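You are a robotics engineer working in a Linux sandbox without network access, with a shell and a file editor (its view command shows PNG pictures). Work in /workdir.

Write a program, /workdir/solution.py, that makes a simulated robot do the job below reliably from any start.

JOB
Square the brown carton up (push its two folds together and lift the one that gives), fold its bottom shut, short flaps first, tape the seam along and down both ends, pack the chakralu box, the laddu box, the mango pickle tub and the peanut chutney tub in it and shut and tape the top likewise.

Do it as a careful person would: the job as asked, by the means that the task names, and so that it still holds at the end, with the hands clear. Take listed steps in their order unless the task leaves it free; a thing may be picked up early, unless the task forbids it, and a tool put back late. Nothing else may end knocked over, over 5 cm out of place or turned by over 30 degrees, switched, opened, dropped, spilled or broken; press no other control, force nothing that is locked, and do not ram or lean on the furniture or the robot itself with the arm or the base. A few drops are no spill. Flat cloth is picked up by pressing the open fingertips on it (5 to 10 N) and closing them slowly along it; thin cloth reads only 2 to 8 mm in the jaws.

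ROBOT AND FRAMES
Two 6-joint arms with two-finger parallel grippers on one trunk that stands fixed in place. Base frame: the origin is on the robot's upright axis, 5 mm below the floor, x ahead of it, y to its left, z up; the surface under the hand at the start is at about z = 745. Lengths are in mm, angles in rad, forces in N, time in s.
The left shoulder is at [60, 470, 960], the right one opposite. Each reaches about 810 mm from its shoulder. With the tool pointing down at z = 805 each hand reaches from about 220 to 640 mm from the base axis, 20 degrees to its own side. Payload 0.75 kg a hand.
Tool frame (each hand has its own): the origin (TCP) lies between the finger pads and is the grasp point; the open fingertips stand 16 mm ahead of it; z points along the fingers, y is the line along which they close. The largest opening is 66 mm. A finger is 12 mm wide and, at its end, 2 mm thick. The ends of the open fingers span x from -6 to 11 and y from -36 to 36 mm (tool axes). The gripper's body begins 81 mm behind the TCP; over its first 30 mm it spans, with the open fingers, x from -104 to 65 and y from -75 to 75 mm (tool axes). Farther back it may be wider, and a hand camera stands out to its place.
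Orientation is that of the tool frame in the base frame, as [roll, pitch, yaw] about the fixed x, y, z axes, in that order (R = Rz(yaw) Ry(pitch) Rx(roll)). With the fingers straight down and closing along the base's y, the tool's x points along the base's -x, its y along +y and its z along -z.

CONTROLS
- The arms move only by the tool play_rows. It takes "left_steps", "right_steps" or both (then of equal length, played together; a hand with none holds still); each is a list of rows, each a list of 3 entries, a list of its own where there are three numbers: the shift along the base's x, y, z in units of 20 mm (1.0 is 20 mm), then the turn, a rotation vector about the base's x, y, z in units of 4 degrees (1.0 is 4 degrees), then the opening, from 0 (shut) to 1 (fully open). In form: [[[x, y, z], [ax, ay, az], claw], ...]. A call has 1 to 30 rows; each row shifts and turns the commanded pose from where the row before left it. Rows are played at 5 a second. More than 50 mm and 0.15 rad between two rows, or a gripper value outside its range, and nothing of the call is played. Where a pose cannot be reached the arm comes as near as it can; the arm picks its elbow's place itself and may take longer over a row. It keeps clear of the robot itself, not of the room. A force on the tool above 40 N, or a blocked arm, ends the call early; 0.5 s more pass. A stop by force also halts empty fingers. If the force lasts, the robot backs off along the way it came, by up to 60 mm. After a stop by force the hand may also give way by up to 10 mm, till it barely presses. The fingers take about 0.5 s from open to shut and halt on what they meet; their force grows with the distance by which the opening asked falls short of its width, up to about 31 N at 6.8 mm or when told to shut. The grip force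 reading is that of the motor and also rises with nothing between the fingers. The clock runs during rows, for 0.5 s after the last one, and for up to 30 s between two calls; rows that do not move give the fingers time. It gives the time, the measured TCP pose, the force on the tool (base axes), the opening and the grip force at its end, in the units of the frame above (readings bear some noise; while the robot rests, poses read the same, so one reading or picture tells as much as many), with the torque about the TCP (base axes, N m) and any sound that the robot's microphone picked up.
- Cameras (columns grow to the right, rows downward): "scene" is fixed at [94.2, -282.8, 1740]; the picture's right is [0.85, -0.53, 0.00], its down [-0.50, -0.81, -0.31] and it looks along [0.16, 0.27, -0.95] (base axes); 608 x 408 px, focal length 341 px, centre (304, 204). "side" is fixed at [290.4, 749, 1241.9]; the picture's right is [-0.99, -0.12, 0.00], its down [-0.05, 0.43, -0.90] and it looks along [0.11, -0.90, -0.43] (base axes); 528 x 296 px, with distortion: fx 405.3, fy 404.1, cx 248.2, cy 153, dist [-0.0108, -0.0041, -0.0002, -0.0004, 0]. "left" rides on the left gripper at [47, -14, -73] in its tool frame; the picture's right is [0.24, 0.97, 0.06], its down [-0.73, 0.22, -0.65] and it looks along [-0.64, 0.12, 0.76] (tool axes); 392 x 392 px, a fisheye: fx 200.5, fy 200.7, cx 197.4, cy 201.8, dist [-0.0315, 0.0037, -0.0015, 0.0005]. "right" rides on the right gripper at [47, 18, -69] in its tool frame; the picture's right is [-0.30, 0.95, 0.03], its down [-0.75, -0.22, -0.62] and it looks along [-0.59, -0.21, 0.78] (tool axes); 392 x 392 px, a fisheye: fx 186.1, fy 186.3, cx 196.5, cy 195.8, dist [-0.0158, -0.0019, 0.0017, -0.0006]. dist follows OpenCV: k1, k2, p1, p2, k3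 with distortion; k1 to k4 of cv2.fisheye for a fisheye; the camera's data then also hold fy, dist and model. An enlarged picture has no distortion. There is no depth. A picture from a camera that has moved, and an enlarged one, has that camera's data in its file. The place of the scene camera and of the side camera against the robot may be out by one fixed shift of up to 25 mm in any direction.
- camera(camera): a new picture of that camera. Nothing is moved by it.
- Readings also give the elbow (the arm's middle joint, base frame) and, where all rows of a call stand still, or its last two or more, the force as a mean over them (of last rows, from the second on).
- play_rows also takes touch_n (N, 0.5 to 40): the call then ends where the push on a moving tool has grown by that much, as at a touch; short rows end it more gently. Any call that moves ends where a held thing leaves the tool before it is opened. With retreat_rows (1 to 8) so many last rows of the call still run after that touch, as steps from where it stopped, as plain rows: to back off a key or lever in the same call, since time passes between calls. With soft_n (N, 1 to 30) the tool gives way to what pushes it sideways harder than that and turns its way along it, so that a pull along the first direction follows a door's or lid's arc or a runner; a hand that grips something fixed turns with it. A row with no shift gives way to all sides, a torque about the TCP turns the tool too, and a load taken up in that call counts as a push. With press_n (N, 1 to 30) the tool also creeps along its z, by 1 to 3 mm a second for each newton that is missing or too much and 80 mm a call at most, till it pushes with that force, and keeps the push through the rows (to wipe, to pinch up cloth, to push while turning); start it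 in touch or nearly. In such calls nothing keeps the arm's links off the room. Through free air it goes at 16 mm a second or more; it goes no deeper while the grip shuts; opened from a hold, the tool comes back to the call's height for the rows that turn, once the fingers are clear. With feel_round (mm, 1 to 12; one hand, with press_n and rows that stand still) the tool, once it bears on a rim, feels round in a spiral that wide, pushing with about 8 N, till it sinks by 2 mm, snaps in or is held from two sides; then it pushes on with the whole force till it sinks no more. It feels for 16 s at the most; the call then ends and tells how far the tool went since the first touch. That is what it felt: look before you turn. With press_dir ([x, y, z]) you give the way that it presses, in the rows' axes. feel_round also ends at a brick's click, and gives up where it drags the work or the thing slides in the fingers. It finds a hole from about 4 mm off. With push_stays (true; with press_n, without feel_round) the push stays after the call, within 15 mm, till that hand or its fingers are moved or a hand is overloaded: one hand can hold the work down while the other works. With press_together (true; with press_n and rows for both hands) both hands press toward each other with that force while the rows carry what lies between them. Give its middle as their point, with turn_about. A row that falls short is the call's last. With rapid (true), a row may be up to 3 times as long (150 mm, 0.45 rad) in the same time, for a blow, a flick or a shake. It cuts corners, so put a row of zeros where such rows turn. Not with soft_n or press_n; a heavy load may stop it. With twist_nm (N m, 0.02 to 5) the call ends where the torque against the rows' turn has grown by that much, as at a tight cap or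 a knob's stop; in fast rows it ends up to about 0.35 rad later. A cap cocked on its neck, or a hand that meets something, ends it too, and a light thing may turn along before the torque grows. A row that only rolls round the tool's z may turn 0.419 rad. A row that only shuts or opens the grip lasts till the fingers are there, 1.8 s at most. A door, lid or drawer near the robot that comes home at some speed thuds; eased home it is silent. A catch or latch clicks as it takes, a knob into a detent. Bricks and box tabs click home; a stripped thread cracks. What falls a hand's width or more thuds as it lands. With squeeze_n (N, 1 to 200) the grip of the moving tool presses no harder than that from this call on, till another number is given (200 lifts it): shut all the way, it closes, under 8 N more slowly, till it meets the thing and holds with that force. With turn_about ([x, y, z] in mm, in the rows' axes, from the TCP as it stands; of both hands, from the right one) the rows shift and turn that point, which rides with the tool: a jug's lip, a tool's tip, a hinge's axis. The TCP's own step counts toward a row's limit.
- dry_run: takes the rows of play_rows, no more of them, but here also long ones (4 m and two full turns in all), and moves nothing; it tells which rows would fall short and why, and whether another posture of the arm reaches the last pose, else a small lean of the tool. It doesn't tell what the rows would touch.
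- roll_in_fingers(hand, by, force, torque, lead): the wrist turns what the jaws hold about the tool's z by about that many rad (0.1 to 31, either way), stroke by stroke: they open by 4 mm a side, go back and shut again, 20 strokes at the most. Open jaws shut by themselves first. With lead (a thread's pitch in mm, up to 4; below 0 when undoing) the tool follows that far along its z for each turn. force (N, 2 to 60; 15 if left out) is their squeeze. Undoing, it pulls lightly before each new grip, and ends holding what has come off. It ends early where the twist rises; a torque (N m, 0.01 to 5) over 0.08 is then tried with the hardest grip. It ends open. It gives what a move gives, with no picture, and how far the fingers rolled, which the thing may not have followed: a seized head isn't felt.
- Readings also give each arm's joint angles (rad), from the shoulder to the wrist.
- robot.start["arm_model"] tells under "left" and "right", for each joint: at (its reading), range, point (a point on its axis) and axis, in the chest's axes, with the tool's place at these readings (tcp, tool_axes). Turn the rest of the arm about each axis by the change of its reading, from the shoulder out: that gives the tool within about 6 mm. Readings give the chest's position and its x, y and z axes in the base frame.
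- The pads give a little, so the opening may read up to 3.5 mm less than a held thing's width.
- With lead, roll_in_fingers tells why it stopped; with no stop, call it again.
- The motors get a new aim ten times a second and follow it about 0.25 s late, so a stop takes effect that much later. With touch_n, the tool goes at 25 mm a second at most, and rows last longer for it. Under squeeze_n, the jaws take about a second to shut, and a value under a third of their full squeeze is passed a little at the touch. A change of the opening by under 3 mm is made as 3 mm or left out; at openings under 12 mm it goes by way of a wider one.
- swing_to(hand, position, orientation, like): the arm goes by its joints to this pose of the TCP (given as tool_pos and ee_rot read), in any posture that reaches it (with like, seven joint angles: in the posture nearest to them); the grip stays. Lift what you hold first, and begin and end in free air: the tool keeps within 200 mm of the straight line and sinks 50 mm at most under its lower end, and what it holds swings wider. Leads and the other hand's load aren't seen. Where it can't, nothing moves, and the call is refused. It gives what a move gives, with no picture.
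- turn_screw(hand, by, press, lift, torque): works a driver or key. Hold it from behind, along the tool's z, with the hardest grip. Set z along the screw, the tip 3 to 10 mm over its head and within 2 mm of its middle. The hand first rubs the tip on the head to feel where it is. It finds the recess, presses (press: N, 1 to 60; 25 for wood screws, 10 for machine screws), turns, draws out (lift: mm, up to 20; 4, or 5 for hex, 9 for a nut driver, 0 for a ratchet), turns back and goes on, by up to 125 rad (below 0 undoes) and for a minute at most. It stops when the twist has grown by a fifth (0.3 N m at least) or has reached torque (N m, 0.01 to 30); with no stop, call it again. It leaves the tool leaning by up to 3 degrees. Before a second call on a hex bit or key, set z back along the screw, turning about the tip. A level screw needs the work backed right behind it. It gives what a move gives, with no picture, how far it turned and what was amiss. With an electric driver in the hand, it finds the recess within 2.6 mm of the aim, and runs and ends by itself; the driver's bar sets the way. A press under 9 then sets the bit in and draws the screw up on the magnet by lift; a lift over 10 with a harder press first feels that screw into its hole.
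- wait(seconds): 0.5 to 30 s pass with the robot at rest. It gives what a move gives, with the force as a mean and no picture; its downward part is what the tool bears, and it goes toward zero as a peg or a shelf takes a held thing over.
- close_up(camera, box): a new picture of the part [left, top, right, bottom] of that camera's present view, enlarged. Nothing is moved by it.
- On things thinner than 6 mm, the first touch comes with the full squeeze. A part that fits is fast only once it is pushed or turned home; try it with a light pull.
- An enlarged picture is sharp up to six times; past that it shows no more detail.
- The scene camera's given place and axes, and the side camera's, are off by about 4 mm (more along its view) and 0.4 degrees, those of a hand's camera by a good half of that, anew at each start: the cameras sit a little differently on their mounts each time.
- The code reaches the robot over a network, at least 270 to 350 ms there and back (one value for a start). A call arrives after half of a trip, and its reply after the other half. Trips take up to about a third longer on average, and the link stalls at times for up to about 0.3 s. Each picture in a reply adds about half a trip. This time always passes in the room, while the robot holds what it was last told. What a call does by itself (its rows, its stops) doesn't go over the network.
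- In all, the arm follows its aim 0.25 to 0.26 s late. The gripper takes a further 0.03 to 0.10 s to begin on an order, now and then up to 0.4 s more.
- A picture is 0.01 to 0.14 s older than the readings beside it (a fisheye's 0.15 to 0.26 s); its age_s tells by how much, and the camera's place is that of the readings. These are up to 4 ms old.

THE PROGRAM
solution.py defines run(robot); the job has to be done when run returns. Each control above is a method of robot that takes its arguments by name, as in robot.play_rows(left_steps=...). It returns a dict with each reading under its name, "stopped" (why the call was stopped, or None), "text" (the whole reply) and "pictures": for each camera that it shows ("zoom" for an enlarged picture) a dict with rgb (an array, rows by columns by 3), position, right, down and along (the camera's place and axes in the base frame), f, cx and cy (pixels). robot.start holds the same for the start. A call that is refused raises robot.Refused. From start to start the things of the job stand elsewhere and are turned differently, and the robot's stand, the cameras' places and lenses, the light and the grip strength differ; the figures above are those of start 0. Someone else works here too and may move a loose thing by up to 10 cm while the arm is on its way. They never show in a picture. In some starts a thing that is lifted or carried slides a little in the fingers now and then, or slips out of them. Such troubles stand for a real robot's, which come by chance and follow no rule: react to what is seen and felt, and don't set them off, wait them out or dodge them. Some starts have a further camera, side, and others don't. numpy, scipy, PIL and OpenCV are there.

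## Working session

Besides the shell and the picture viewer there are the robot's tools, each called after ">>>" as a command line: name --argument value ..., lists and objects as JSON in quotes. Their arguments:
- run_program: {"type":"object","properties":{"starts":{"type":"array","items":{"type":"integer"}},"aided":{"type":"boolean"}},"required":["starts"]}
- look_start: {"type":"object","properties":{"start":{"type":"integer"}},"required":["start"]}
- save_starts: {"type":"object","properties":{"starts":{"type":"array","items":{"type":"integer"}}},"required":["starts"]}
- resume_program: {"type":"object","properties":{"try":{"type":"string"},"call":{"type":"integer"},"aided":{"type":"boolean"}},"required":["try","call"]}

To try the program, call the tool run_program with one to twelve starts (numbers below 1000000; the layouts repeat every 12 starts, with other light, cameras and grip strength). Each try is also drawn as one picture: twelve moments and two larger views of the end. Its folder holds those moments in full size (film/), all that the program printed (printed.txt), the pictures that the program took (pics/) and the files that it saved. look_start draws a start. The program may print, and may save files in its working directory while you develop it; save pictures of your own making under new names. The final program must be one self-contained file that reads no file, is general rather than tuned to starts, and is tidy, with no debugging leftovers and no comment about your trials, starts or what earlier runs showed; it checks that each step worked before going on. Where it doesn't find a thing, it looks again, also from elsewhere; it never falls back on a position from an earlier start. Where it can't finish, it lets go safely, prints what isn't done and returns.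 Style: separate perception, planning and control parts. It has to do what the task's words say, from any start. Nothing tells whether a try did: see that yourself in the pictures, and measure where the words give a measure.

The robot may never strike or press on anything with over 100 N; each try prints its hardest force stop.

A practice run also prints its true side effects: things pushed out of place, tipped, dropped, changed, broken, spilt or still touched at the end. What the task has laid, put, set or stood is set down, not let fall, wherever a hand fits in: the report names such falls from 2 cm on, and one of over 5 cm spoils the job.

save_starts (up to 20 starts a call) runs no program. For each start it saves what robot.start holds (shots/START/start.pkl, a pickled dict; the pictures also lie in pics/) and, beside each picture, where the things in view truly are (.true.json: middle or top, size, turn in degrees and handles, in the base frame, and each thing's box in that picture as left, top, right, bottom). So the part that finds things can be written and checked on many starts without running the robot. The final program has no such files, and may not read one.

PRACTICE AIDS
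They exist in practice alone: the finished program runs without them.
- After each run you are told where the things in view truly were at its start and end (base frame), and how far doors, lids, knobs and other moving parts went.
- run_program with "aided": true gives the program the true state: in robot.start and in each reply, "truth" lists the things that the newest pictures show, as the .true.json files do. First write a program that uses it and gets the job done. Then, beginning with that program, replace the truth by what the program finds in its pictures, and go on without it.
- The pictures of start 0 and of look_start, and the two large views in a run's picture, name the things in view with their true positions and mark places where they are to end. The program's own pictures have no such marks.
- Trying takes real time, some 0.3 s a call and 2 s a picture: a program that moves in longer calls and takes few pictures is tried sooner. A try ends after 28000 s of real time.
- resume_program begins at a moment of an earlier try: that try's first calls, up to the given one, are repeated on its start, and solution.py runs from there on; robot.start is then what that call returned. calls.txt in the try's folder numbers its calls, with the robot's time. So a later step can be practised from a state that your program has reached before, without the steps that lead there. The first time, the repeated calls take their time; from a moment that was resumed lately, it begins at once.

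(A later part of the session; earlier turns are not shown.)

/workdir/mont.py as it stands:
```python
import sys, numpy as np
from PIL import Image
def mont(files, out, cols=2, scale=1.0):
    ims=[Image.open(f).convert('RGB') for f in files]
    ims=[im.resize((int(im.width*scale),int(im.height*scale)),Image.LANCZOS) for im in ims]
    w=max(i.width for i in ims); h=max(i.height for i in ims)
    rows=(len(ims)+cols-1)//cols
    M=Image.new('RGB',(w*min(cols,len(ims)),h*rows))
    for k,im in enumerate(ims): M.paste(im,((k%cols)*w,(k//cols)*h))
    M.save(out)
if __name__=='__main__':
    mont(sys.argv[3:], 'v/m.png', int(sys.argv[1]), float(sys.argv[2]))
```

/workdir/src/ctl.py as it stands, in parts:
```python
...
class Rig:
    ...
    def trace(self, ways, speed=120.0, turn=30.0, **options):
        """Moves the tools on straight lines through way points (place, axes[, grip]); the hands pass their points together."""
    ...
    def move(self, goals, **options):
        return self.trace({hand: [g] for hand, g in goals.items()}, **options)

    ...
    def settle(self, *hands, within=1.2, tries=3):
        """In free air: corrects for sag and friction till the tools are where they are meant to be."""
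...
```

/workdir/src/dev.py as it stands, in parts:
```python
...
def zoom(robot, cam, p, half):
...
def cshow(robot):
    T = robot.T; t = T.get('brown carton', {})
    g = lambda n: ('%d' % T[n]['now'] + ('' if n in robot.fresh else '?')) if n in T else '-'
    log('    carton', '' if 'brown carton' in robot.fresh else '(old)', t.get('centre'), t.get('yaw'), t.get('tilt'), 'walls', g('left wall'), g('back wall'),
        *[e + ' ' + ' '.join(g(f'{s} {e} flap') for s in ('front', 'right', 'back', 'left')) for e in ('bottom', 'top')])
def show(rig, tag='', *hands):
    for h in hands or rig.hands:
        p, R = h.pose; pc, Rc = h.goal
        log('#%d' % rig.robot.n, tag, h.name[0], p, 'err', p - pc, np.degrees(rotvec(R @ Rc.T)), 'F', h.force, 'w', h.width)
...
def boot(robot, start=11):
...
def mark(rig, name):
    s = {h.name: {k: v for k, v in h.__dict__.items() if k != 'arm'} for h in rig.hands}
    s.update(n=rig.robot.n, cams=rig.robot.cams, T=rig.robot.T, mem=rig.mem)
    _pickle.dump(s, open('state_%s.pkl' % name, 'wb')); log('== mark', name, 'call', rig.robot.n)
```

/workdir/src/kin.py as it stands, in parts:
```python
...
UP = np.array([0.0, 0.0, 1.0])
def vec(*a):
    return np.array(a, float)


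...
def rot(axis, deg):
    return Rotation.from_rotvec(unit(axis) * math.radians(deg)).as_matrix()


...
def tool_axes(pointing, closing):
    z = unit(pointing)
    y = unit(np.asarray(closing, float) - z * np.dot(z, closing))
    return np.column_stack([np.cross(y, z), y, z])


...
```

View /workdir/v/m.png

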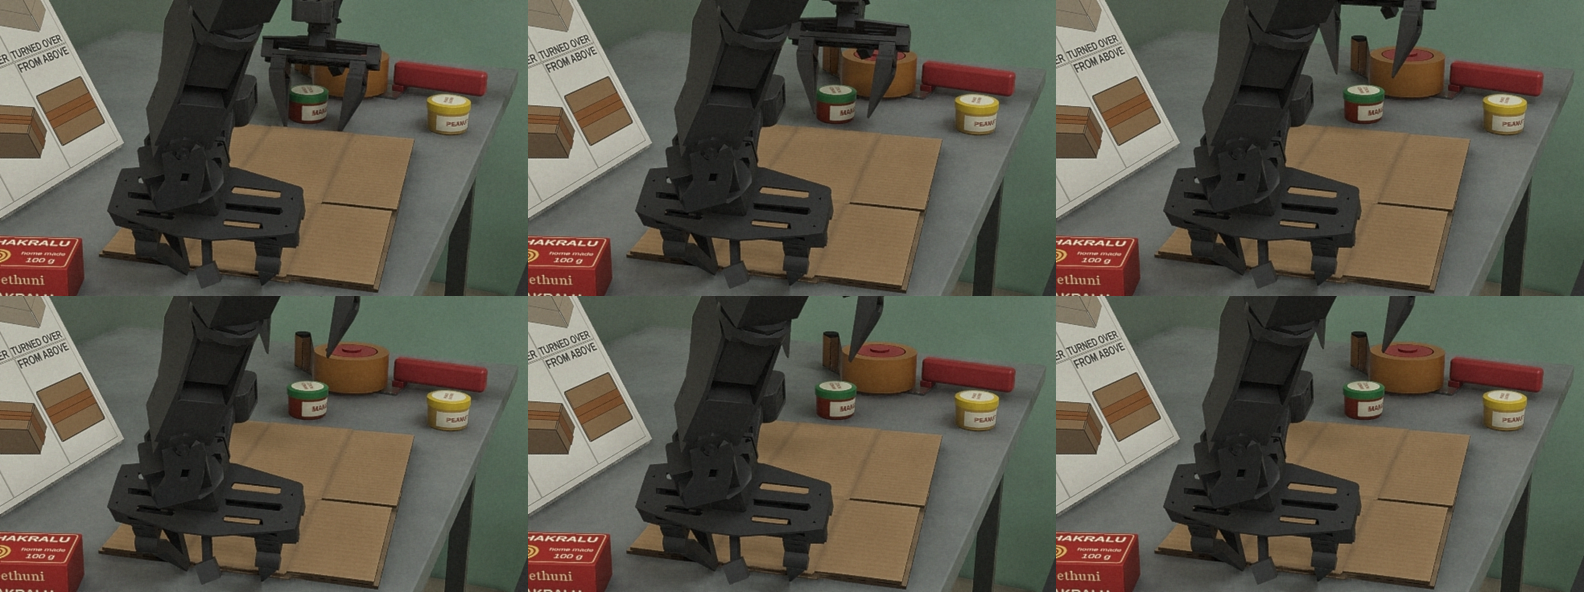

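```bash
cd /workdir && ls -la . src runs && cat mk.sh last.sh
```

```text
.:
total 1348
drwxr-xr-x  9 agent agent    4096 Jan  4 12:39 .
drwxr-xr-x 22 root  root     4096 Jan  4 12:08 ..
drwxr-xr-x  2 agent agent    4096 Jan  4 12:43 __pycache__
-rw-r--r--  1 agent agent 1283484 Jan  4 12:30 cal.pkl
-rw-r--r--  1 agent agent    3485 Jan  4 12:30 cal1.py
-rw-r--r--  1 agent agent    1408 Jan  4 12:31 cal2.py
-rw-r--r--  1 agent agent    1029 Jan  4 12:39 fr.py
-rwxr-xr-x  1 agent agent     252 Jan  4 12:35 last.sh
-rwxr-xr-x  1 agent agent     362 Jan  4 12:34 mk.sh
-rw-r--r--  1 agent agent     563 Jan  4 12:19 mont.py
drwxr-xr-x  2 agent agent    4096 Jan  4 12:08 pics
drwxr-xr-x 16 agent agent    4096 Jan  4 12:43 runs
drwxr-xr-x 14 agent agent    4096 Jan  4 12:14 shots
-rw-r--r--  1 agent agent   20941 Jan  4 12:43 solution.py
drwxr-xr-x  2 agent agent    4096 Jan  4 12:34 src
drwxr-xr-x  3 agent agent    4096 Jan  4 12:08 start0
-rw-r--r--  1 agent agent    1460 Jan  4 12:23 tl.py
drwxr-xr-x  2 agent agent    4096 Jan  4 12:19 v

runs:
total 64
drwxr-xr-x 16 agent agent 4096 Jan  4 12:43 .
drwxr-xr-x  9 agent agent 4096 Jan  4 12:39 ..
drwxr-xr-x  4 agent agent 4096 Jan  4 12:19 002_start1
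drwxr-xr-x  4 agent agent 4096 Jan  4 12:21 003_start11
drwxr-xr-x  4 agent agent 4096 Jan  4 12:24 004_start11
drwxr-xr-x  4 agent agent 4096 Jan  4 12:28 005_start11
drwxr-xr-x  4 agent agent 4096 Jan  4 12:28 005_start4
drwxr-xr-x  4 agent agent 4096 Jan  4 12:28 005_start6
drwxr-xr-x  4 agent agent 4096 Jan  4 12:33 006_start11
drwxr-xr-x  4 agent agent 4096 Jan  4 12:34 007_start11
drwxr-xr-x  4 agent agent 4096 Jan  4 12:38 008_start11
drwxr-xr-x  4 agent agent 4096 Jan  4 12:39 008_start5
drwxr-xr-x  4 agent agent 4096 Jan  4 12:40 009_start11
drwxr-xr-x  4 agent agent 4096 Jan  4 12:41 010_start11
drwxr-xr-x  4 agent agent 4096 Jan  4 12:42 011_start11
drwxr-xr-x  4 agent agent 4096 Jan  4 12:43 012_start11

src:
total 48
drwxr-xr-x 2 agent agent 4096 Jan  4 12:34 .
drwxr-xr-x 9 agent agent 4096 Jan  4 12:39 ..
-rw-r--r-- 1 agent agent 1993 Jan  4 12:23 cam.py
-rw-r--r-- 1 agent agent 6563 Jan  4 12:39 ctl.py
-rw-r--r-- 1 agent agent 4254 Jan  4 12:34 dev.py
-rw-r--r-- 1 agent agent 1185 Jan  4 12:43 e1.py
-rw-r--r-- 1 agent agent 4143 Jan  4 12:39 kin.py
-rw-r--r-- 1 agent agent 2791 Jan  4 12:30 model.py
-rw-r--r-- 1 agent agent 3809 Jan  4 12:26 rig0.py
#!/bin/bash
# [ST=runs/x/state_y.pkl] mk.sh part... : concatenates src parts into solution.py (ST embeds a saved state for resume_program)
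cd /workdir; : > solution.py; for f in "$@"; do cat src/$f.py >> solution.py; printf '\n\n' >> solution.py; done
if [ -n "$ST" ]; then echo "STATE = '$(base64 -w0 $ST)'" >> solution.py; fi
python3 -m py_compile solution.py
#!/bin/bash
# last.sh [cols scale] : log and picture montage of the newest run
cd /workdir; R=$(ls -dt runs/* | head -1); echo $R; cat $R/log.txt | cut -c1-260; tail -5 $R/printed.txt
python3 mont.py ${1:-3} ${2:-1} $(ls $R/pics/*.png | grep -v /000_)
```

```bash
cd /workdir && cat src/kin.py src/cam.py src/model.py
```

```text
import math
import numpy as np
import cv2
from scipy.spatial.transform import Rotation

HANDS = ('left', 'right')
UP = np.array([0.0, 0.0, 1.0])


def vec(*a):
    return np.array(a, float)


def unit(v):
    v = np.asarray(v, float)
    return v / np.linalg.norm(v)


def rot(axis, deg):
    return Rotation.from_rotvec(unit(axis) * math.radians(deg)).as_matrix()


def rotvec(R):
    return Rotation.from_matrix(R).as_rotvec()


def from_rotvec(w):
    return Rotation.from_rotvec(w).as_matrix()


def tool_axes(pointing, closing):
    z = unit(pointing)
    y = unit(np.asarray(closing, float) - z * np.dot(z, closing))
    return np.column_stack([np.cross(y, z), y, z])


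def _ry(a):
    c, s = math.cos(a), math.sin(a)
    return np.array([[c, 0, s], [0, 1, 0], [-s, 0, c]])


def _rz(a):
    c, s = math.cos(a), math.sin(a)
    return np.array([[c, -s, 0], [s, c, 0], [0, 0, 1]])


class Arm:
    UPPER, CRANK, FORE, HAND = 305.9, 0.1965, 300.0, 200.0
    LOW = np.array([-3.054, -1.815, 0.035, -3.054, -1.832, -3.054])
    HIGH = np.array([3.054, 1.221, 3.106, 3.054, 2.199, 3.054])

    def __init__(self, hand):
        self.side = 1.0 if hand == 'left' else -1.0
        self.shoulder = vec(60, 470 * self.side, 959.8)
        s = -self.side
        self.signs = vec(s, 1, 1, s, 1, s)

    def chain(self, q):
        a = np.asarray(q) * self.signs
        R1 = _rz(a[0])
        elbow = self.shoulder + R1 @ _ry(a[1] + self.CRANK)[:, 2] * self.UPPER
        R3 = R1 @ _ry(a[1] + a[2])
        wrist = elbow + R3[:, 2] * self.FORE
        R4 = R3 @ _rz(a[3])
        R = R4 @ _ry(a[4]) @ _rz(a[5])
        points = [self.shoulder, self.shoulder, elbow, wrist, wrist, wrist]
        axes = np.array([UP, R1[:, 1], R1[:, 1], R3[:, 2], R4[:, 1], R[:, 2]]) * self.signs[:, None]
        return wrist + R[:, 2] * self.HAND, R, np.array(points), axes

    def fk(self, q):
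        return self.chain(q)[:2]

    def jacobian(self, q):
        p, _, points, axes = self.chain(q)
        return np.vstack([np.cross(axes, p - points).T, axes.T])

    def gravity(self, q):
        """Torque (N m) of the arm's own weight about each joint."""
        _, R, points, axes = self.chain(q)
        torque = np.zeros(6)
        for weight, centre, n in ((7.85, (points[1] + 2 * points[2]) / 3, 2), (6.87, (points[2] + points[3]) / 2, 3), (8.83, points[3] + R @ vec(-12, 0, 90), 6)):
            torque[:n] += (np.cross(centre - points, -UP * weight / 1000) * axes).sum(1)[:n]
        return torque

    def carrying(self, q, centre, weight):
        """Torque (N m) about each joint of a weight (N) at this place in the tool's frame."""
        p, R, points, axes = self.chain(q)
        return (np.cross(p + R @ centre - points, -UP * weight / 1000) * axes).sum(1)

    def solutions(self, p, R):
        w = p - R[:, 2] * self.HAND - self.shoulder
        d = np.linalg.norm(w)
        c = (d * d - self.UPPER ** 2 - self.FORE ** 2) / (2 * self.UPPER * self.FORE)
        if abs(c) > 1:
            return []
        bend = math.acos(c)
        a0 = math.atan2(w[1], w[0])
        lean = math.atan2(math.hypot(w[0], w[1]), w[2]) - math.atan2(self.FORE * math.sin(bend), self.UPPER + self.FORE * c)
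        a1, a2 = lean - self.CRANK, bend + self.CRANK
        M = (_rz(a0) @ _ry(a1 + a2)).T @ R
        out = []
        for s in (1, -1):
            a4 = s * math.acos(np.clip(M[2, 2], -1, 1))
            out.append(vec(a0, a1, a2, math.atan2(s * M[1, 2], s * M[0, 2]), a4, math.atan2(s * M[2, 1], -s * M[2, 0])) * self.signs)
        return out

    def margin(self, q):
        return float(min((q - self.LOW).min(), (self.HIGH - q).min()))

    def ik(self, p, R, near):
        sols = self.solutions(p, R)
        if not sols:
            return None
        sols = [near + (q - near + np.pi) % (2 * np.pi) - np.pi for q in sols]
        return min(sols, key=lambda q: np.abs(q - near).sum())


def joints_of(reply, hand):
    return np.delete(np.array(reply[hand + '_joint angles'], float), 2)


def pose_of(reply, hand):
    return np.array(reply[hand + '_tool_pos'], float), Rotation.from_euler('xyz', reply[hand + '_ee_rot']).as_matrix()
class View:
    def __init__(self, pic):
        self.rgb = pic.get('rgb')
        self.origin = np.array(pic['position'], float)
        u, _, vt = np.linalg.svd(np.column_stack([pic['right'], pic['down'], pic['along']]))
        self.axes = u @ vt
        self.f = vec(pic['f'], pic.get('fy', pic['f']))
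        self.c = vec(pic['cx'], pic['cy'])
        self.model = pic.get('model')
        self.dist = np.array(pic.get('dist', []), float)

    def project(self, points):
        d = (np.asarray(points, float) - self.origin) @ self.axes
        k = self.dist
        if self.model == 'fisheye':
            r = np.maximum(np.hypot(d[..., 0], d[..., 1]), 1e-9)
            t = np.arctan2(r, d[..., 2])
            t2 = t * t
            xy = d[..., :2] * (t * (1 + t2 * (k[0] + t2 * (k[1] + t2 * (k[2] + t2 * k[3])))) / r)[..., None]
        else:
            xy = d[..., :2] / np.maximum(d[..., 2:], 1e-3)
            if len(k):
                r2 = np.minimum((xy ** 2).sum(-1, keepdims=True), 2.0)
                xy = xy * (1 + r2 * (k[0] + r2 * k[1]))
        return xy * self.f + self.c

    def rays(self, pixels):
        xy = (np.asarray(pixels, float) - self.c) / self.f
        k = self.dist
        if self.model == 'fisheye':
            r = np.maximum(np.linalg.norm(xy, axis=-1, keepdims=True), 1e-9)
            t = r.copy()
            for _ in range(6):
                t2 = t * t
                t = r / (1 + t2 * (k[0] + t2 * (k[1] + t2 * (k[2] + t2 * k[3]))))
            d = np.concatenate([xy / r * np.sin(t), np.cos(t)], -1)
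        else:
            if len(k):
                r2 = (xy ** 2).sum(-1, keepdims=True)
                xy = xy / (1 + r2 * (k[0] + r2 * k[1]))
            d = np.concatenate([xy, np.ones_like(xy[..., :1])], -1)
            d /= np.linalg.norm(d, axis=-1, keepdims=True)
        return d @ self.axes.T

    def on_level(self, pixels, z):
        d = self.rays(pixels)
        return self.origin + d * ((z - self.origin[2]) / d[..., 2:])
LENGTH, WIDTH, CARD, FLAP, SLOT = 220.0, 150.0, 3.6, 76.0, 3.0
LONG_HINGE, SHORT_HINGE = 50.5, 46.5


def carton_panels(skew, flaps):
    """Panels (centre, axes, half sizes) in the carton's frame: x along the long walls, z towards the bottom.
    Walls go round as long, short, long, short; flaps[0] are those at the +z end, flaps[1] those at the -z end."""
    c, s = math.cos(math.radians(skew)), math.sin(math.radians(skew))
    a, b = vec(LENGTH, 0, 0), vec(WIDTH * c, WIDTH * s, 0)
    corners = [(-a - b) / 2, (a - b) / 2, (a + b) / 2, (b - a) / 2]
    walls, ends = [], [[], []]
    for k in range(4):
        p, q = corners[k], corners[(k + 1) % 4]
        size = WIDTH if k % 2 else LENGTH
        along = (q - p) / size
        out = vec(along[1], -along[0], 0)
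        middle = (p + q) / 2 + out * CARD / 2
        hinge = SHORT_HINGE if k % 2 else LONG_HINGE
        walls.append((middle, np.column_stack([along, UP, out]), vec(size / 2, hinge, CARD / 2)))
        for e, sign in enumerate((1, -1)):
            t = math.radians(flaps[e][k])
            span = sign * UP * math.cos(t) - out * math.sin(t)
            face = sign * UP * math.sin(t) + out * math.cos(t)
            ends[e].append((middle + sign * hinge * UP + span * FLAP / 2, np.column_stack([along, span, face]), vec(size / 2 - SLOT, FLAP / 2, CARD / 2)))
    return tuple(np.array(x) for x in zip(*(walls + ends[0] + ends[1])))


def first_hit(origin, dirs, boxes):
    """Distance along each ray to the nearest box, and that box's number."""
    centre, axes, half = boxes
    o = np.einsum('bi,bij->bj', origin - centre, axes)
    d = np.einsum('ni,bij->nbj', dirs, axes)
    d = np.where(np.abs(d) < 1e-9, 1e-9, d)
    t0, t1 = (-half - o) / d, (half - o) / d
    near, far = np.minimum(t0, t1).max(-1), np.maximum(t0, t1).min(-1)
    t = np.where((near <= far) & (far > 0), near, np.inf)
    return t.min(1), t.argmin(1)


def edge_samples(half, step):
    """Points along the long edges of every panel: panel number, place and direction in the panel's frame."""
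    index, place, direction = [], [], []
    for k, h in enumerate(half):
        for a in (0, 1):
            n = max(2, int(2 * h[a] / step))
            for t in (np.arange(n) + 0.5) / n * 2 - 1:
                for side in (-1, 1):
                    for face in (-1, 1):
                        p = vec(0, 0, face)
                        p[a], p[1 - a] = t, side
                        index.append(k)
                        place.append(p * h)
                        direction.append(np.eye(3)[a])
    return np.array(index), np.array(place), np.array(direction)


def sample(image, uv):
    uv = np.asarray(uv, np.float32) - 0.5
    return cv2.remap(image, uv[..., 0], uv[..., 1], cv2.INTER_LINEAR, borderMode=cv2.BORDER_CONSTANT)
```

```bash
cd /workdir && cat src/ctl.py src/dev.py src/e1.py
```

```text
class Failed(Exception):
    pass


class Hand:
    """One arm: its calibration, the aim in true joint angles, and the pose that the robot was last given."""
    FRICTION = np.radians([0.17, 0.48, 0.42, 0.16, 0.29, 0.18])
    FRICTION_PER_NM = np.radians([0.0, 0.093, 0.0, 0.1, 0.0, 0.0])
    SAG_PER_NM = np.radians([0.0, 0.175, 0.125, 0.52, 0.25, 0.9])
    GIVE_PER_NM = np.radians([0.45, 0.55, 0.42, 1.7, 0.9, 3.0])

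    def __init__(self, name, reply):
        self.name = name
        self.arm = Arm(name)
        self.offset = np.zeros(6)
        self.base = np.zeros(3)
        self.lens = np.zeros(6)
        self.load = np.zeros(3), 0.0
        self.read(reply)
        self.aim = self.joints.copy()
        self.told = self.arm.fk(self.joints - 0.77 * self.SAG_PER_NM * self.arm.gravity(self.joints))
        self.grip = min(1.0, self.width / 66.0)
        self.slack = np.zeros(6)
        self.bias = np.zeros(6)

    def read(self, reply):
        self.joints = joints_of(reply, self.name)
        fine = self.arm.ik(*pose_of(reply, self.name), self.joints)
        if fine is not None and np.abs(fine - self.joints).max() < 0.01:
            self.joints = fine
        self.width = reply[self.name + '_gripper_width']
        self.force = np.array(reply.get(self.name + '_mean force', reply[self.name + '_ft_force']), float)

    def place(self, q):
        p, R = self.arm.fk(q)
        return p + self.base, R

    def solve(self, p, R, near=None):
        q = self.arm.ik(p - self.base, R, self.aim if near is None else near)
        return None if q is None or self.arm.margin(q - self.offset) < 0.03 else q

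    @property
    def pose(self):
        return self.place(self.joints + self.offset)

    @property
    def goal(self):
        return self.place(self.aim)

    def command(self, q):
        self.slack = np.clip(self.slack + (q - self.aim) / math.radians(0.12), -1, 1)
        self.aim = q
        own, carried = self.arm.gravity(q), self.arm.carrying(q, *self.load)
        friction = self.FRICTION + self.FRICTION_PER_NM * np.abs(own + carried)
        return self.arm.fk(q - self.offset + friction * self.slack - self.SAG_PER_NM * own - self.GIVE_PER_NM * carried - self.bias)


class Rig:
    def __init__(self, robot):
        self.robot = robot
        self.left, self.right = self.hands = [Hand(h, robot.start) for h in HANDS]

    def read(self, reply):
        self.last = reply
        for hand in self.hands:
            hand.read(reply)

    def wait(self, seconds=0.5):
        self.read(self.robot.wait(seconds=seconds))

    def play(self, paths, **options):
        """Plays lists of (true joint angles, grip), one list a hand. True if it ran to its end."""
        count = max(len(path) for path in paths.values())
        rows = {hand: [] for hand in paths}
        for i in range(count):
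            steps = {}
            for hand, path in paths.items():
                q, hand.grip = path[min(i, len(path) - 1)]
                p, R = hand.command(q)
                steps[hand] = p - hand.told[0], rotvec(R @ hand.told[1].T)
                hand.told = p, R
            parts = max(1, math.ceil(max(max(np.linalg.norm(d) / 48, np.linalg.norm(w) / 0.145) for d, w in steps.values())))
            for hand, (d, w) in steps.items():
                rows[hand] += [[(d / 20 / parts).tolist(), (np.degrees(w) / 4 / parts).tolist(), float(hand.grip)]] * parts
        total = len(next(iter(rows.values())))
        size = math.ceil(total / math.ceil(total / 30))
        for i in range(0, total, size):
            self.read(self.robot.play_rows(**{hand.name + '_steps': r[i:i + size] for hand, r in rows.items()}, **options))
            if self.last['stopped'] or 'out of reach' in self.last['text']:
                for hand in paths:
                    hand.told = pose_of(self.last, hand.name)
                    hand.aim = hand.joints + hand.offset
                return False
        return True

    def trace(self, ways, speed=120.0, turn=30.0, **options):
        """Moves the tools on straight lines through way points (place, axes[, grip]); the hands pass their points together."""
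        paths = {hand: [] for hand in ways}
        state = {hand: (*hand.goal, hand.grip, hand.aim) for hand in ways}
        for i in range(max(len(w) for w in ways.values())):
            ends = {hand: w[min(i, len(w) - 1)] for hand, w in ways.items()}
            n = max(max(np.linalg.norm(e[0] - state[h][0]) / speed, np.degrees(np.linalg.norm(rotvec(e[1] @ state[h][1].T))) / turn) for h, e in ends.items())
            n = max(1, math.ceil(5 * n - 0.01))
            for hand, end in ends.items():
                p, R, grip, q = state[hand]
                grip = end[2] if len(end) > 2 else grip
                w = rotvec(end[1] @ R.T)
                for k in range(1, n + 1):
                    q = hand.solve(p + (end[0] - p) * k / n, from_rotvec(w * k / n) @ R, q)
                    if q is None:
                        raise Failed('the %s hand cannot reach %s' % (hand.name, np.round(end[0])))
                    paths[hand].append((q, grip))
                state[hand] = end[0], end[1], grip, q
        return self.play(paths, **options)

    def move(self, goals, **options):
        return self.trace({hand: [g] for hand, g in goals.items()}, **options)

    def swing(self, goals, rate=6.0):
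        """Moves by the joints to the given joint angles."""
        n = max(2, math.ceil(max(np.degrees(np.abs(q - hand.aim) * vec(1.8, 1.8, 1.4, 1, 1, 1)).max() for hand, q in goals.items()) / rate))
        return self.play({hand: [(hand.aim + (q - hand.aim) * k / n, hand.grip) for k in range(1, n + 1)] for hand, q in goals.items()})

    def settle(self, *hands, within=1.2, tries=3):
        """In free air: corrects for sag and friction till the tools are where they are meant to be."""
        for _ in range(tries):
            off = [h for h in hands if np.linalg.norm(h.pose[0] - h.goal[0]) > within or np.linalg.norm(rotvec(h.pose[1] @ h.goal[1].T)) > within / 150]
            if not off:
                return
            paths = {}
            for hand in off:
                aim, now = hand.aim, hand.joints + hand.offset
                hand.bias = hand.bias + np.clip(now - aim, -0.05, 0.05)
                hand.aim = now
                paths[hand] = [(aim, hand.grip)] * 2
            self.play(paths)

    def jaws(self, grips, **options):
        return self.play({hand: [(hand.aim, g)] * 3 for hand, g in grips.items()}, **options)


DOWN = tool_axes((0, 0, -1), (0, 1, 0))
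import pickle as _pickle, sys as _sys, time as _time, traceback as _tb
np.set_printoptions(precision=1, suppress=True, linewidth=200)
_LOG = open('log.txt', 'w')
def log(*a):
    print(*a, file=_LOG); _LOG.flush()
class Spy:
    """development wrapper: records every call and reply"""
    def __init__(self, robot, n=0):
        self._r = robot; self.start = robot.start; self.Refused = robot.Refused; self.n = n
        self.f = open('calls.pkl', 'wb'); self.T = {}; self.seen(robot.start); self.dump('start', {}, robot.start)
    def seen(self, r):
        self.fresh = set()
        for t in r.get('truth', []) or []:
            k = t['name'].replace('brown carton ', ''); self.T[k] = t; self.fresh.add(k)
    def dump(self, name, kw, r):
        d = {k: v for k, v in r.items() if k != 'pictures'}
        d['pictures'] = {c: {a: b for a, b in p.items() if a != 'rgb'} for c, p in r.get('pictures', {}).items()}
        _pickle.dump((self.n, name, kw, d), self.f); self.f.flush()
    def __getattr__(self, name):
        fn = getattr(self._r, name)
        def call(**kw):
            self.n += 1
            try:
                r = fn(**kw)
            except self.Refused as e:
                log('#%d REFUSED' % self.n, name, e); raise
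            self.seen(r); self.dump(name, kw, r)
            extra = [l for l in r['text'].split('\n') if not l.startswith(('left_', 'right_', 'chest', 't:', 'taken')) and 'joints allow' not in l and 'of its own' not in l]
            if extra: log('#%d' % self.n, name, ' | '.join(extra))
            return r
        return call
def zoom(robot, cam, p, half):
    c = robot.cams.get(cam) if cam in ('scene', 'side') else None
    if c is None:
        c = robot.camera(camera=cam)['pictures'][cam]
        c = {k: v for k, v in c.items() if k != 'rgb'} | {'shape': c['rgb'].shape}
        if cam in ('scene', 'side'): robot.cams[cam] = c
    v = View(c); u = v.project(p); r = half * v.f[0] / np.linalg.norm(p - v.origin); H, W = c['shape'][:2]
    box = [int(max(0, u[0] - r)), int(max(0, u[1] - r)), int(min(W, u[0] + r)), int(min(H, u[1] + r))]
    try:
        return View(robot.close_up(camera=cam, box=box)['pictures']['zoom'])
    except robot.Refused:
        return None
def tshow(robot, *names):
    for n in names:
        t = robot.T.get(n)
        if t: log('   ', n, '' if n in robot.fresh else '(old)', *[f'{k} {v}' for k, v in t.items() if k in ('centre', 'yaw', 'tilt', 'handles', 'now')])
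def cshow(robot):
    T = robot.T; t = T.get('brown carton', {})
    g = lambda n: ('%d' % T[n]['now'] + ('' if n in robot.fresh else '?')) if n in T else '-'
    log('    carton', '' if 'brown carton' in robot.fresh else '(old)', t.get('centre'), t.get('yaw'), t.get('tilt'), 'walls', g('left wall'), g('back wall'),
        *[e + ' ' + ' '.join(g(f'{s} {e} flap') for s in ('front', 'right', 'back', 'left')) for e in ('bottom', 'top')])
def show(rig, tag='', *hands):
    for h in hands or rig.hands:
        p, R = h.pose; pc, Rc = h.goal
        log('#%d' % rig.robot.n, tag, h.name[0], p, 'err', p - pc, np.degrees(rotvec(R @ Rc.T)), 'F', h.force, 'w', h.width)
CAL = {11: dict(left=([0, -.1, .3, .1, -1.2, -3.6], [-4, -1.1, .2]), right=([.1, -.6, 0, .7, -.9, 1.4], [-1.6, -2.5, -2.7]))}
STATE = None
def boot(robot, start=11):
    robot = Spy(robot); robot.cams = {}; rig = Rig(robot); rig.mem = {}
    if STATE:
        import base64
        s = _pickle.loads(base64.b64decode(STATE))
        for h in rig.hands: h.__dict__.update(s[h.name])
        robot.n = s['n']; robot.cams = s['cams']; robot.T = s['T'] | robot.T; rig.mem = s['mem']
    else:
        for h in rig.hands:
            h.offset = np.radians(CAL[start][h.name][0]); h.base = np.array(CAL[start][h.name][1]); h.aim = h.joints + h.offset
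        for c, p in robot.start['pictures'].items():
            if c in ('scene', 'side'): robot.cams[c] = {k: v for k, v in p.items() if k != 'rgb'} | {'shape': p['rgb'].shape}
    return robot, rig
def mark(rig, name):
    s = {h.name: {k: v for k, v in h.__dict__.items() if k != 'arm'} for h in rig.hands}
    s.update(n=rig.robot.n, cams=rig.robot.cams, T=rig.robot.T, mem=rig.mem)
    _pickle.dump(s, open('state_%s.pkl' % name, 'wb')); log('== mark', name, 'call', rig.robot.n)
def run(robot):
    robot, rig = boot(robot); L, Rt = rig.hands
    F = rot(UP, -79.4); o = vec(446, 51, 741.8); u, v = F[:, 0], F[:, 1]
    def tip(pu, pz, lean, side, grip=1.0):
        d = -side * u * math.sin(math.radians(lean)) - UP * math.cos(math.radians(lean))
        R = tool_axes(d, v if side < 0 else -v)
        return o + u * pu + UP * pz - d * 16, R, grip
    def look(tag):
        show(rig, tag); zoom(robot, 'side', o + u * 40 + 70 * UP, 150); cshow(robot)
    rig.move({L: tip(-125, 80, 35, -1), Rt: tip(275, 80, 30, 1)}); rig.settle(L, Rt)
    rig.move({L: tip(-125, 5, 35, -1), Rt: tip(275, 5, 30, 1)}, speed=60); show(rig, 'down')
    rig.move({L: tip(-113, 5, 35, -1), Rt: tip(262, 5, 30, 1)}, speed=20); look('squeezed')
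    def arc(t):
        t = math.radians(t)
        return tip(110 + 149 * math.cos(t) + 3.6 * math.sin(t) + 2, 3.6 + 149 * math.sin(t) - 3.6 * math.cos(t) - 14 * math.sin(t), 30, 1)
    last = 2
    for t in (15, 45, 75, 90):
        rig.trace({Rt: [arc(a) for a in np.linspace(last, t, 6)[1:]]}, speed=40); last = t; look('arc %d' % t)
    mark(rig, 'sq')
    p, R, g = arc(90)
    rig.move({Rt: (p + u * 40, R)}, speed=20); look('back')
```

View /workdir/start0/pics/000_scene.png

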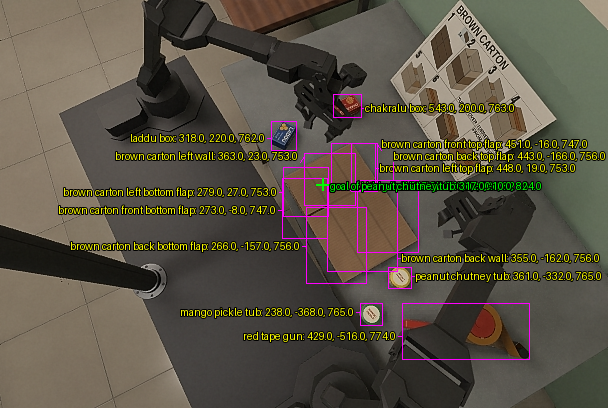

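```bash
cd /workdir && ./last.sh 3 1; ls runs/012_start11 runs/012_start11/film; cat shots/11/pics/000_scene.true.json | python3 -c "
import json,sys
for t in json.load(sys.stdin): print(t)"
```

```text
runs/012_start11
#3 down l [423.1 184.2 760.3] err [1.8 1.3 0.4] [ 0.  -0.3  0.1] F [-8.5  4.1  6. ] w 65.9
#3 down r [ 500.3 -226.6  763.2] err [2.3 0.6 2.5] [ 0.2 -0.3  0. ] F [-7.8 -3.5  9.3] w 65.9
#4 squeezed l [426.5 173.  760.2] err [3.  1.9 0.3] [ 0.  -0.2 -0. ] F [-8.3  9.6 10.6] w 65.9
#4 squeezed r [ 501.6 -222.3  763.4] err [ 5.9 -7.9  2.7] [-0.2 -0.4 -0.8] F [ -6.5 -10.7  11.3] w 65.9
    carton  [446.0, 51.0, 744.0] -79.0 0 walls 2 178 bottom 0 - 0 0 top 0 - 0 0
#6 arc 15 l [426.5 172.5 760.2] err [3.  1.4 0.3] [ 0.  -0.2  0. ] F [-7.6  8.5  9.9] w 65.9
#6 arc 15 r [ 495.2 -208.5  790. ] err [ 0.5  0.8 -0.7] [ 0.1  0.  -0. ] F [-0.1  0.2 -6.6] w 65.9
    carton  [446.0, 52.0, 744.0] -79.0 0 walls 2 178 bottom 0 - 0 0 top 0 - 0 0
#8 arc 45 l [426.5 172.5 760.2] err [3.  1.4 0.3] [ 0.  -0.2  0. ] F [-7.3  7.2  7.7] w 65.9
#8 arc 45 r [ 488.4 -172.7  851.4] err [ 0.5  0.3 -0.8] [0.1 0.1 0.2] F [ 0.1 -0.3 -6.7] w 65.9
    carton  [446.0, 52.0, 744.0] -79.0 0 walls 2 178 bottom 0 - 0 0 top 0 - 0 0
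#10 arc 75 l [426.5 172.5 760.3] err [3.  1.4 0.4] [ 0.  -0.2  0. ] F [-7.   8.1  7.5] w 65.9
#10 arc 75 r [ 475.8 -108.2  888.1] err [-0.   0.  -0.7] [ 0.1 -0.1 -0. ] F [-12.8  -7.5  -0.3] w 65.9
    carton  [446.0, 52.0, 744.0] -79.0 0 walls 2 178 bottom 0 - 0 0 top 0 - 0 0
#12 arc 90 l [426.5 172.2 760.3] err [3.  1.1 0.4] [ 0.  -0.2  0. ] F [-7.9  7.8  8.6] w 65.9
#12 arc 90 r [468.6 -70.9 894.4] err [-0.1 -0.4  0.2] [ 0.1 -0.1  0. ] F [-13.2  -9.6   0.7] w 65.9
    carton  [446.0, 52.0, 744.0] -79.0 0 walls 2 178 bottom 0 - 0 0 top 0 - 0 0
== mark sq call 13
#14 back l [426.5 172.2 760.3] err [3.  1.1 0.4] [ 0.  -0.2  0. ] F [-6.4  7.6  8.1] w 65.9
#14 back r [ 477.3 -108.9  893.8] err [ 1.2  0.9 -0.5] [ 0.3  0.1 -0.1] F [14.   8.9 -3.4] w 65.9
    carton  [446.0, 52.0, 744.0] -79.0 0 walls 2 178 bottom 0 - 0 0 top 0 - 0 0
runs/012_start11:
calls.pkl
calls.txt
film
film.png
log.txt
pics
printed.txt
solution.py
state_sq.pkl

runs/012_start11/film:
00_0s.png
01_0s.png
02_6s.png
03_6s.png
04_12s.png
05_12s.png
06_19s.png
07_19s.png
08_25s.png
09_25s.png
10_26s.png
11_26s.png
time_s
things
```

View /workdir/v/m.png

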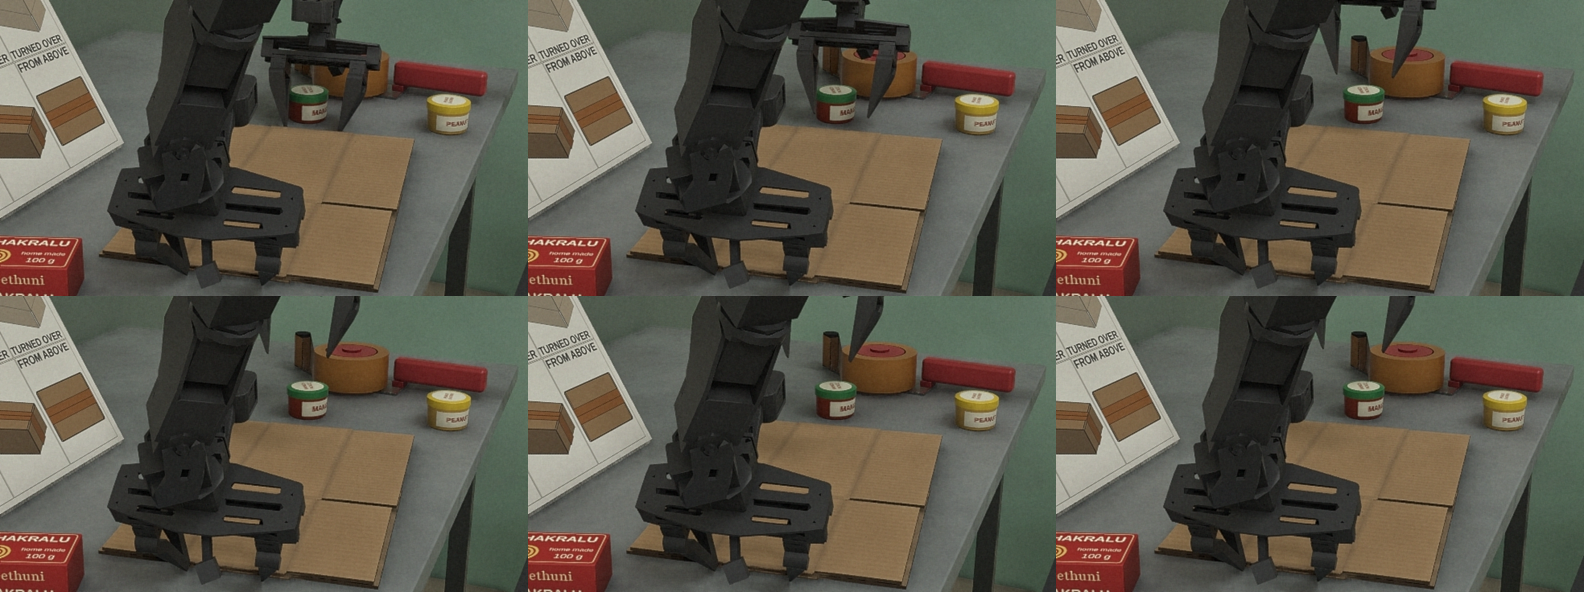

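```bash
cd /workdir && cat > src/e1.py <<'EOF'
def run(robot):
    robot, rig = boot(robot); L, Rt = rig.hands
    F = rot(UP, -79.4); o = vec(446, 51, 741.8); u, v = F[:, 0], F[:, 1]
    def tip(pu, pz, lean, side, grip=1.0):
        d = -side * u * math.sin(math.radians(lean)) - UP * math.cos(math.radians(lean))
        R = tool_axes(d, v if side < 0 else -v)
        return o + u * pu + UP * pz - d * 16, R, grip
    def pad(pu, pz, lean):
        d = -u * math.sin(math.radians(lean)) - UP * math.cos(math.radians(lean))
        R = tool_axes(d, -u)
        return o + u * pu + UP * pz - R @ vec(0, -33, 16), R, 1.0
    def look(tag):
        show(rig, tag); zoom(robot, 'side', o + u * 40 + 70 * UP, 150); cshow(robot)
    rig.move({L: tip(-125, 80, 35, -1), Rt: pad(268, 80, 30)}); rig.settle(L, Rt)
    rig.move({L: tip(-125, 2, 35, -1), Rt: pad(268, 0, 30)}, speed=60); show(rig, 'down')
    rig.move({L: tip(-113, 2, 35, -1), Rt: pad(256, 0, 30)}, speed=20); look('squeezed')
    def arc(t):
        t = math.radians(t)
        return pad(110 + 150 * math.cos(t) + 3.6 * math.sin(t) - 7 * math.cos(t), 3.6 + 150 * math.sin(t) - 3.6 * math.cos(t) - 5 - 10 * math.sin(t), 30)
    last = 2
    for t in (10, 20, 45, 75, 90):
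        rig.trace({Rt: [arc(a) for a in np.linspace(last, t, 6)[1:]]}, speed=40); last = t; look('arc %d' % t)
    mark(rig, 'sq')
    p, R, g = arc(90)
    rig.move({Rt: (p + u * 60, R)}, speed=20); look('back')
EOF
./mk.sh kin cam model ctl dev e1
```

```text
(no output)
```

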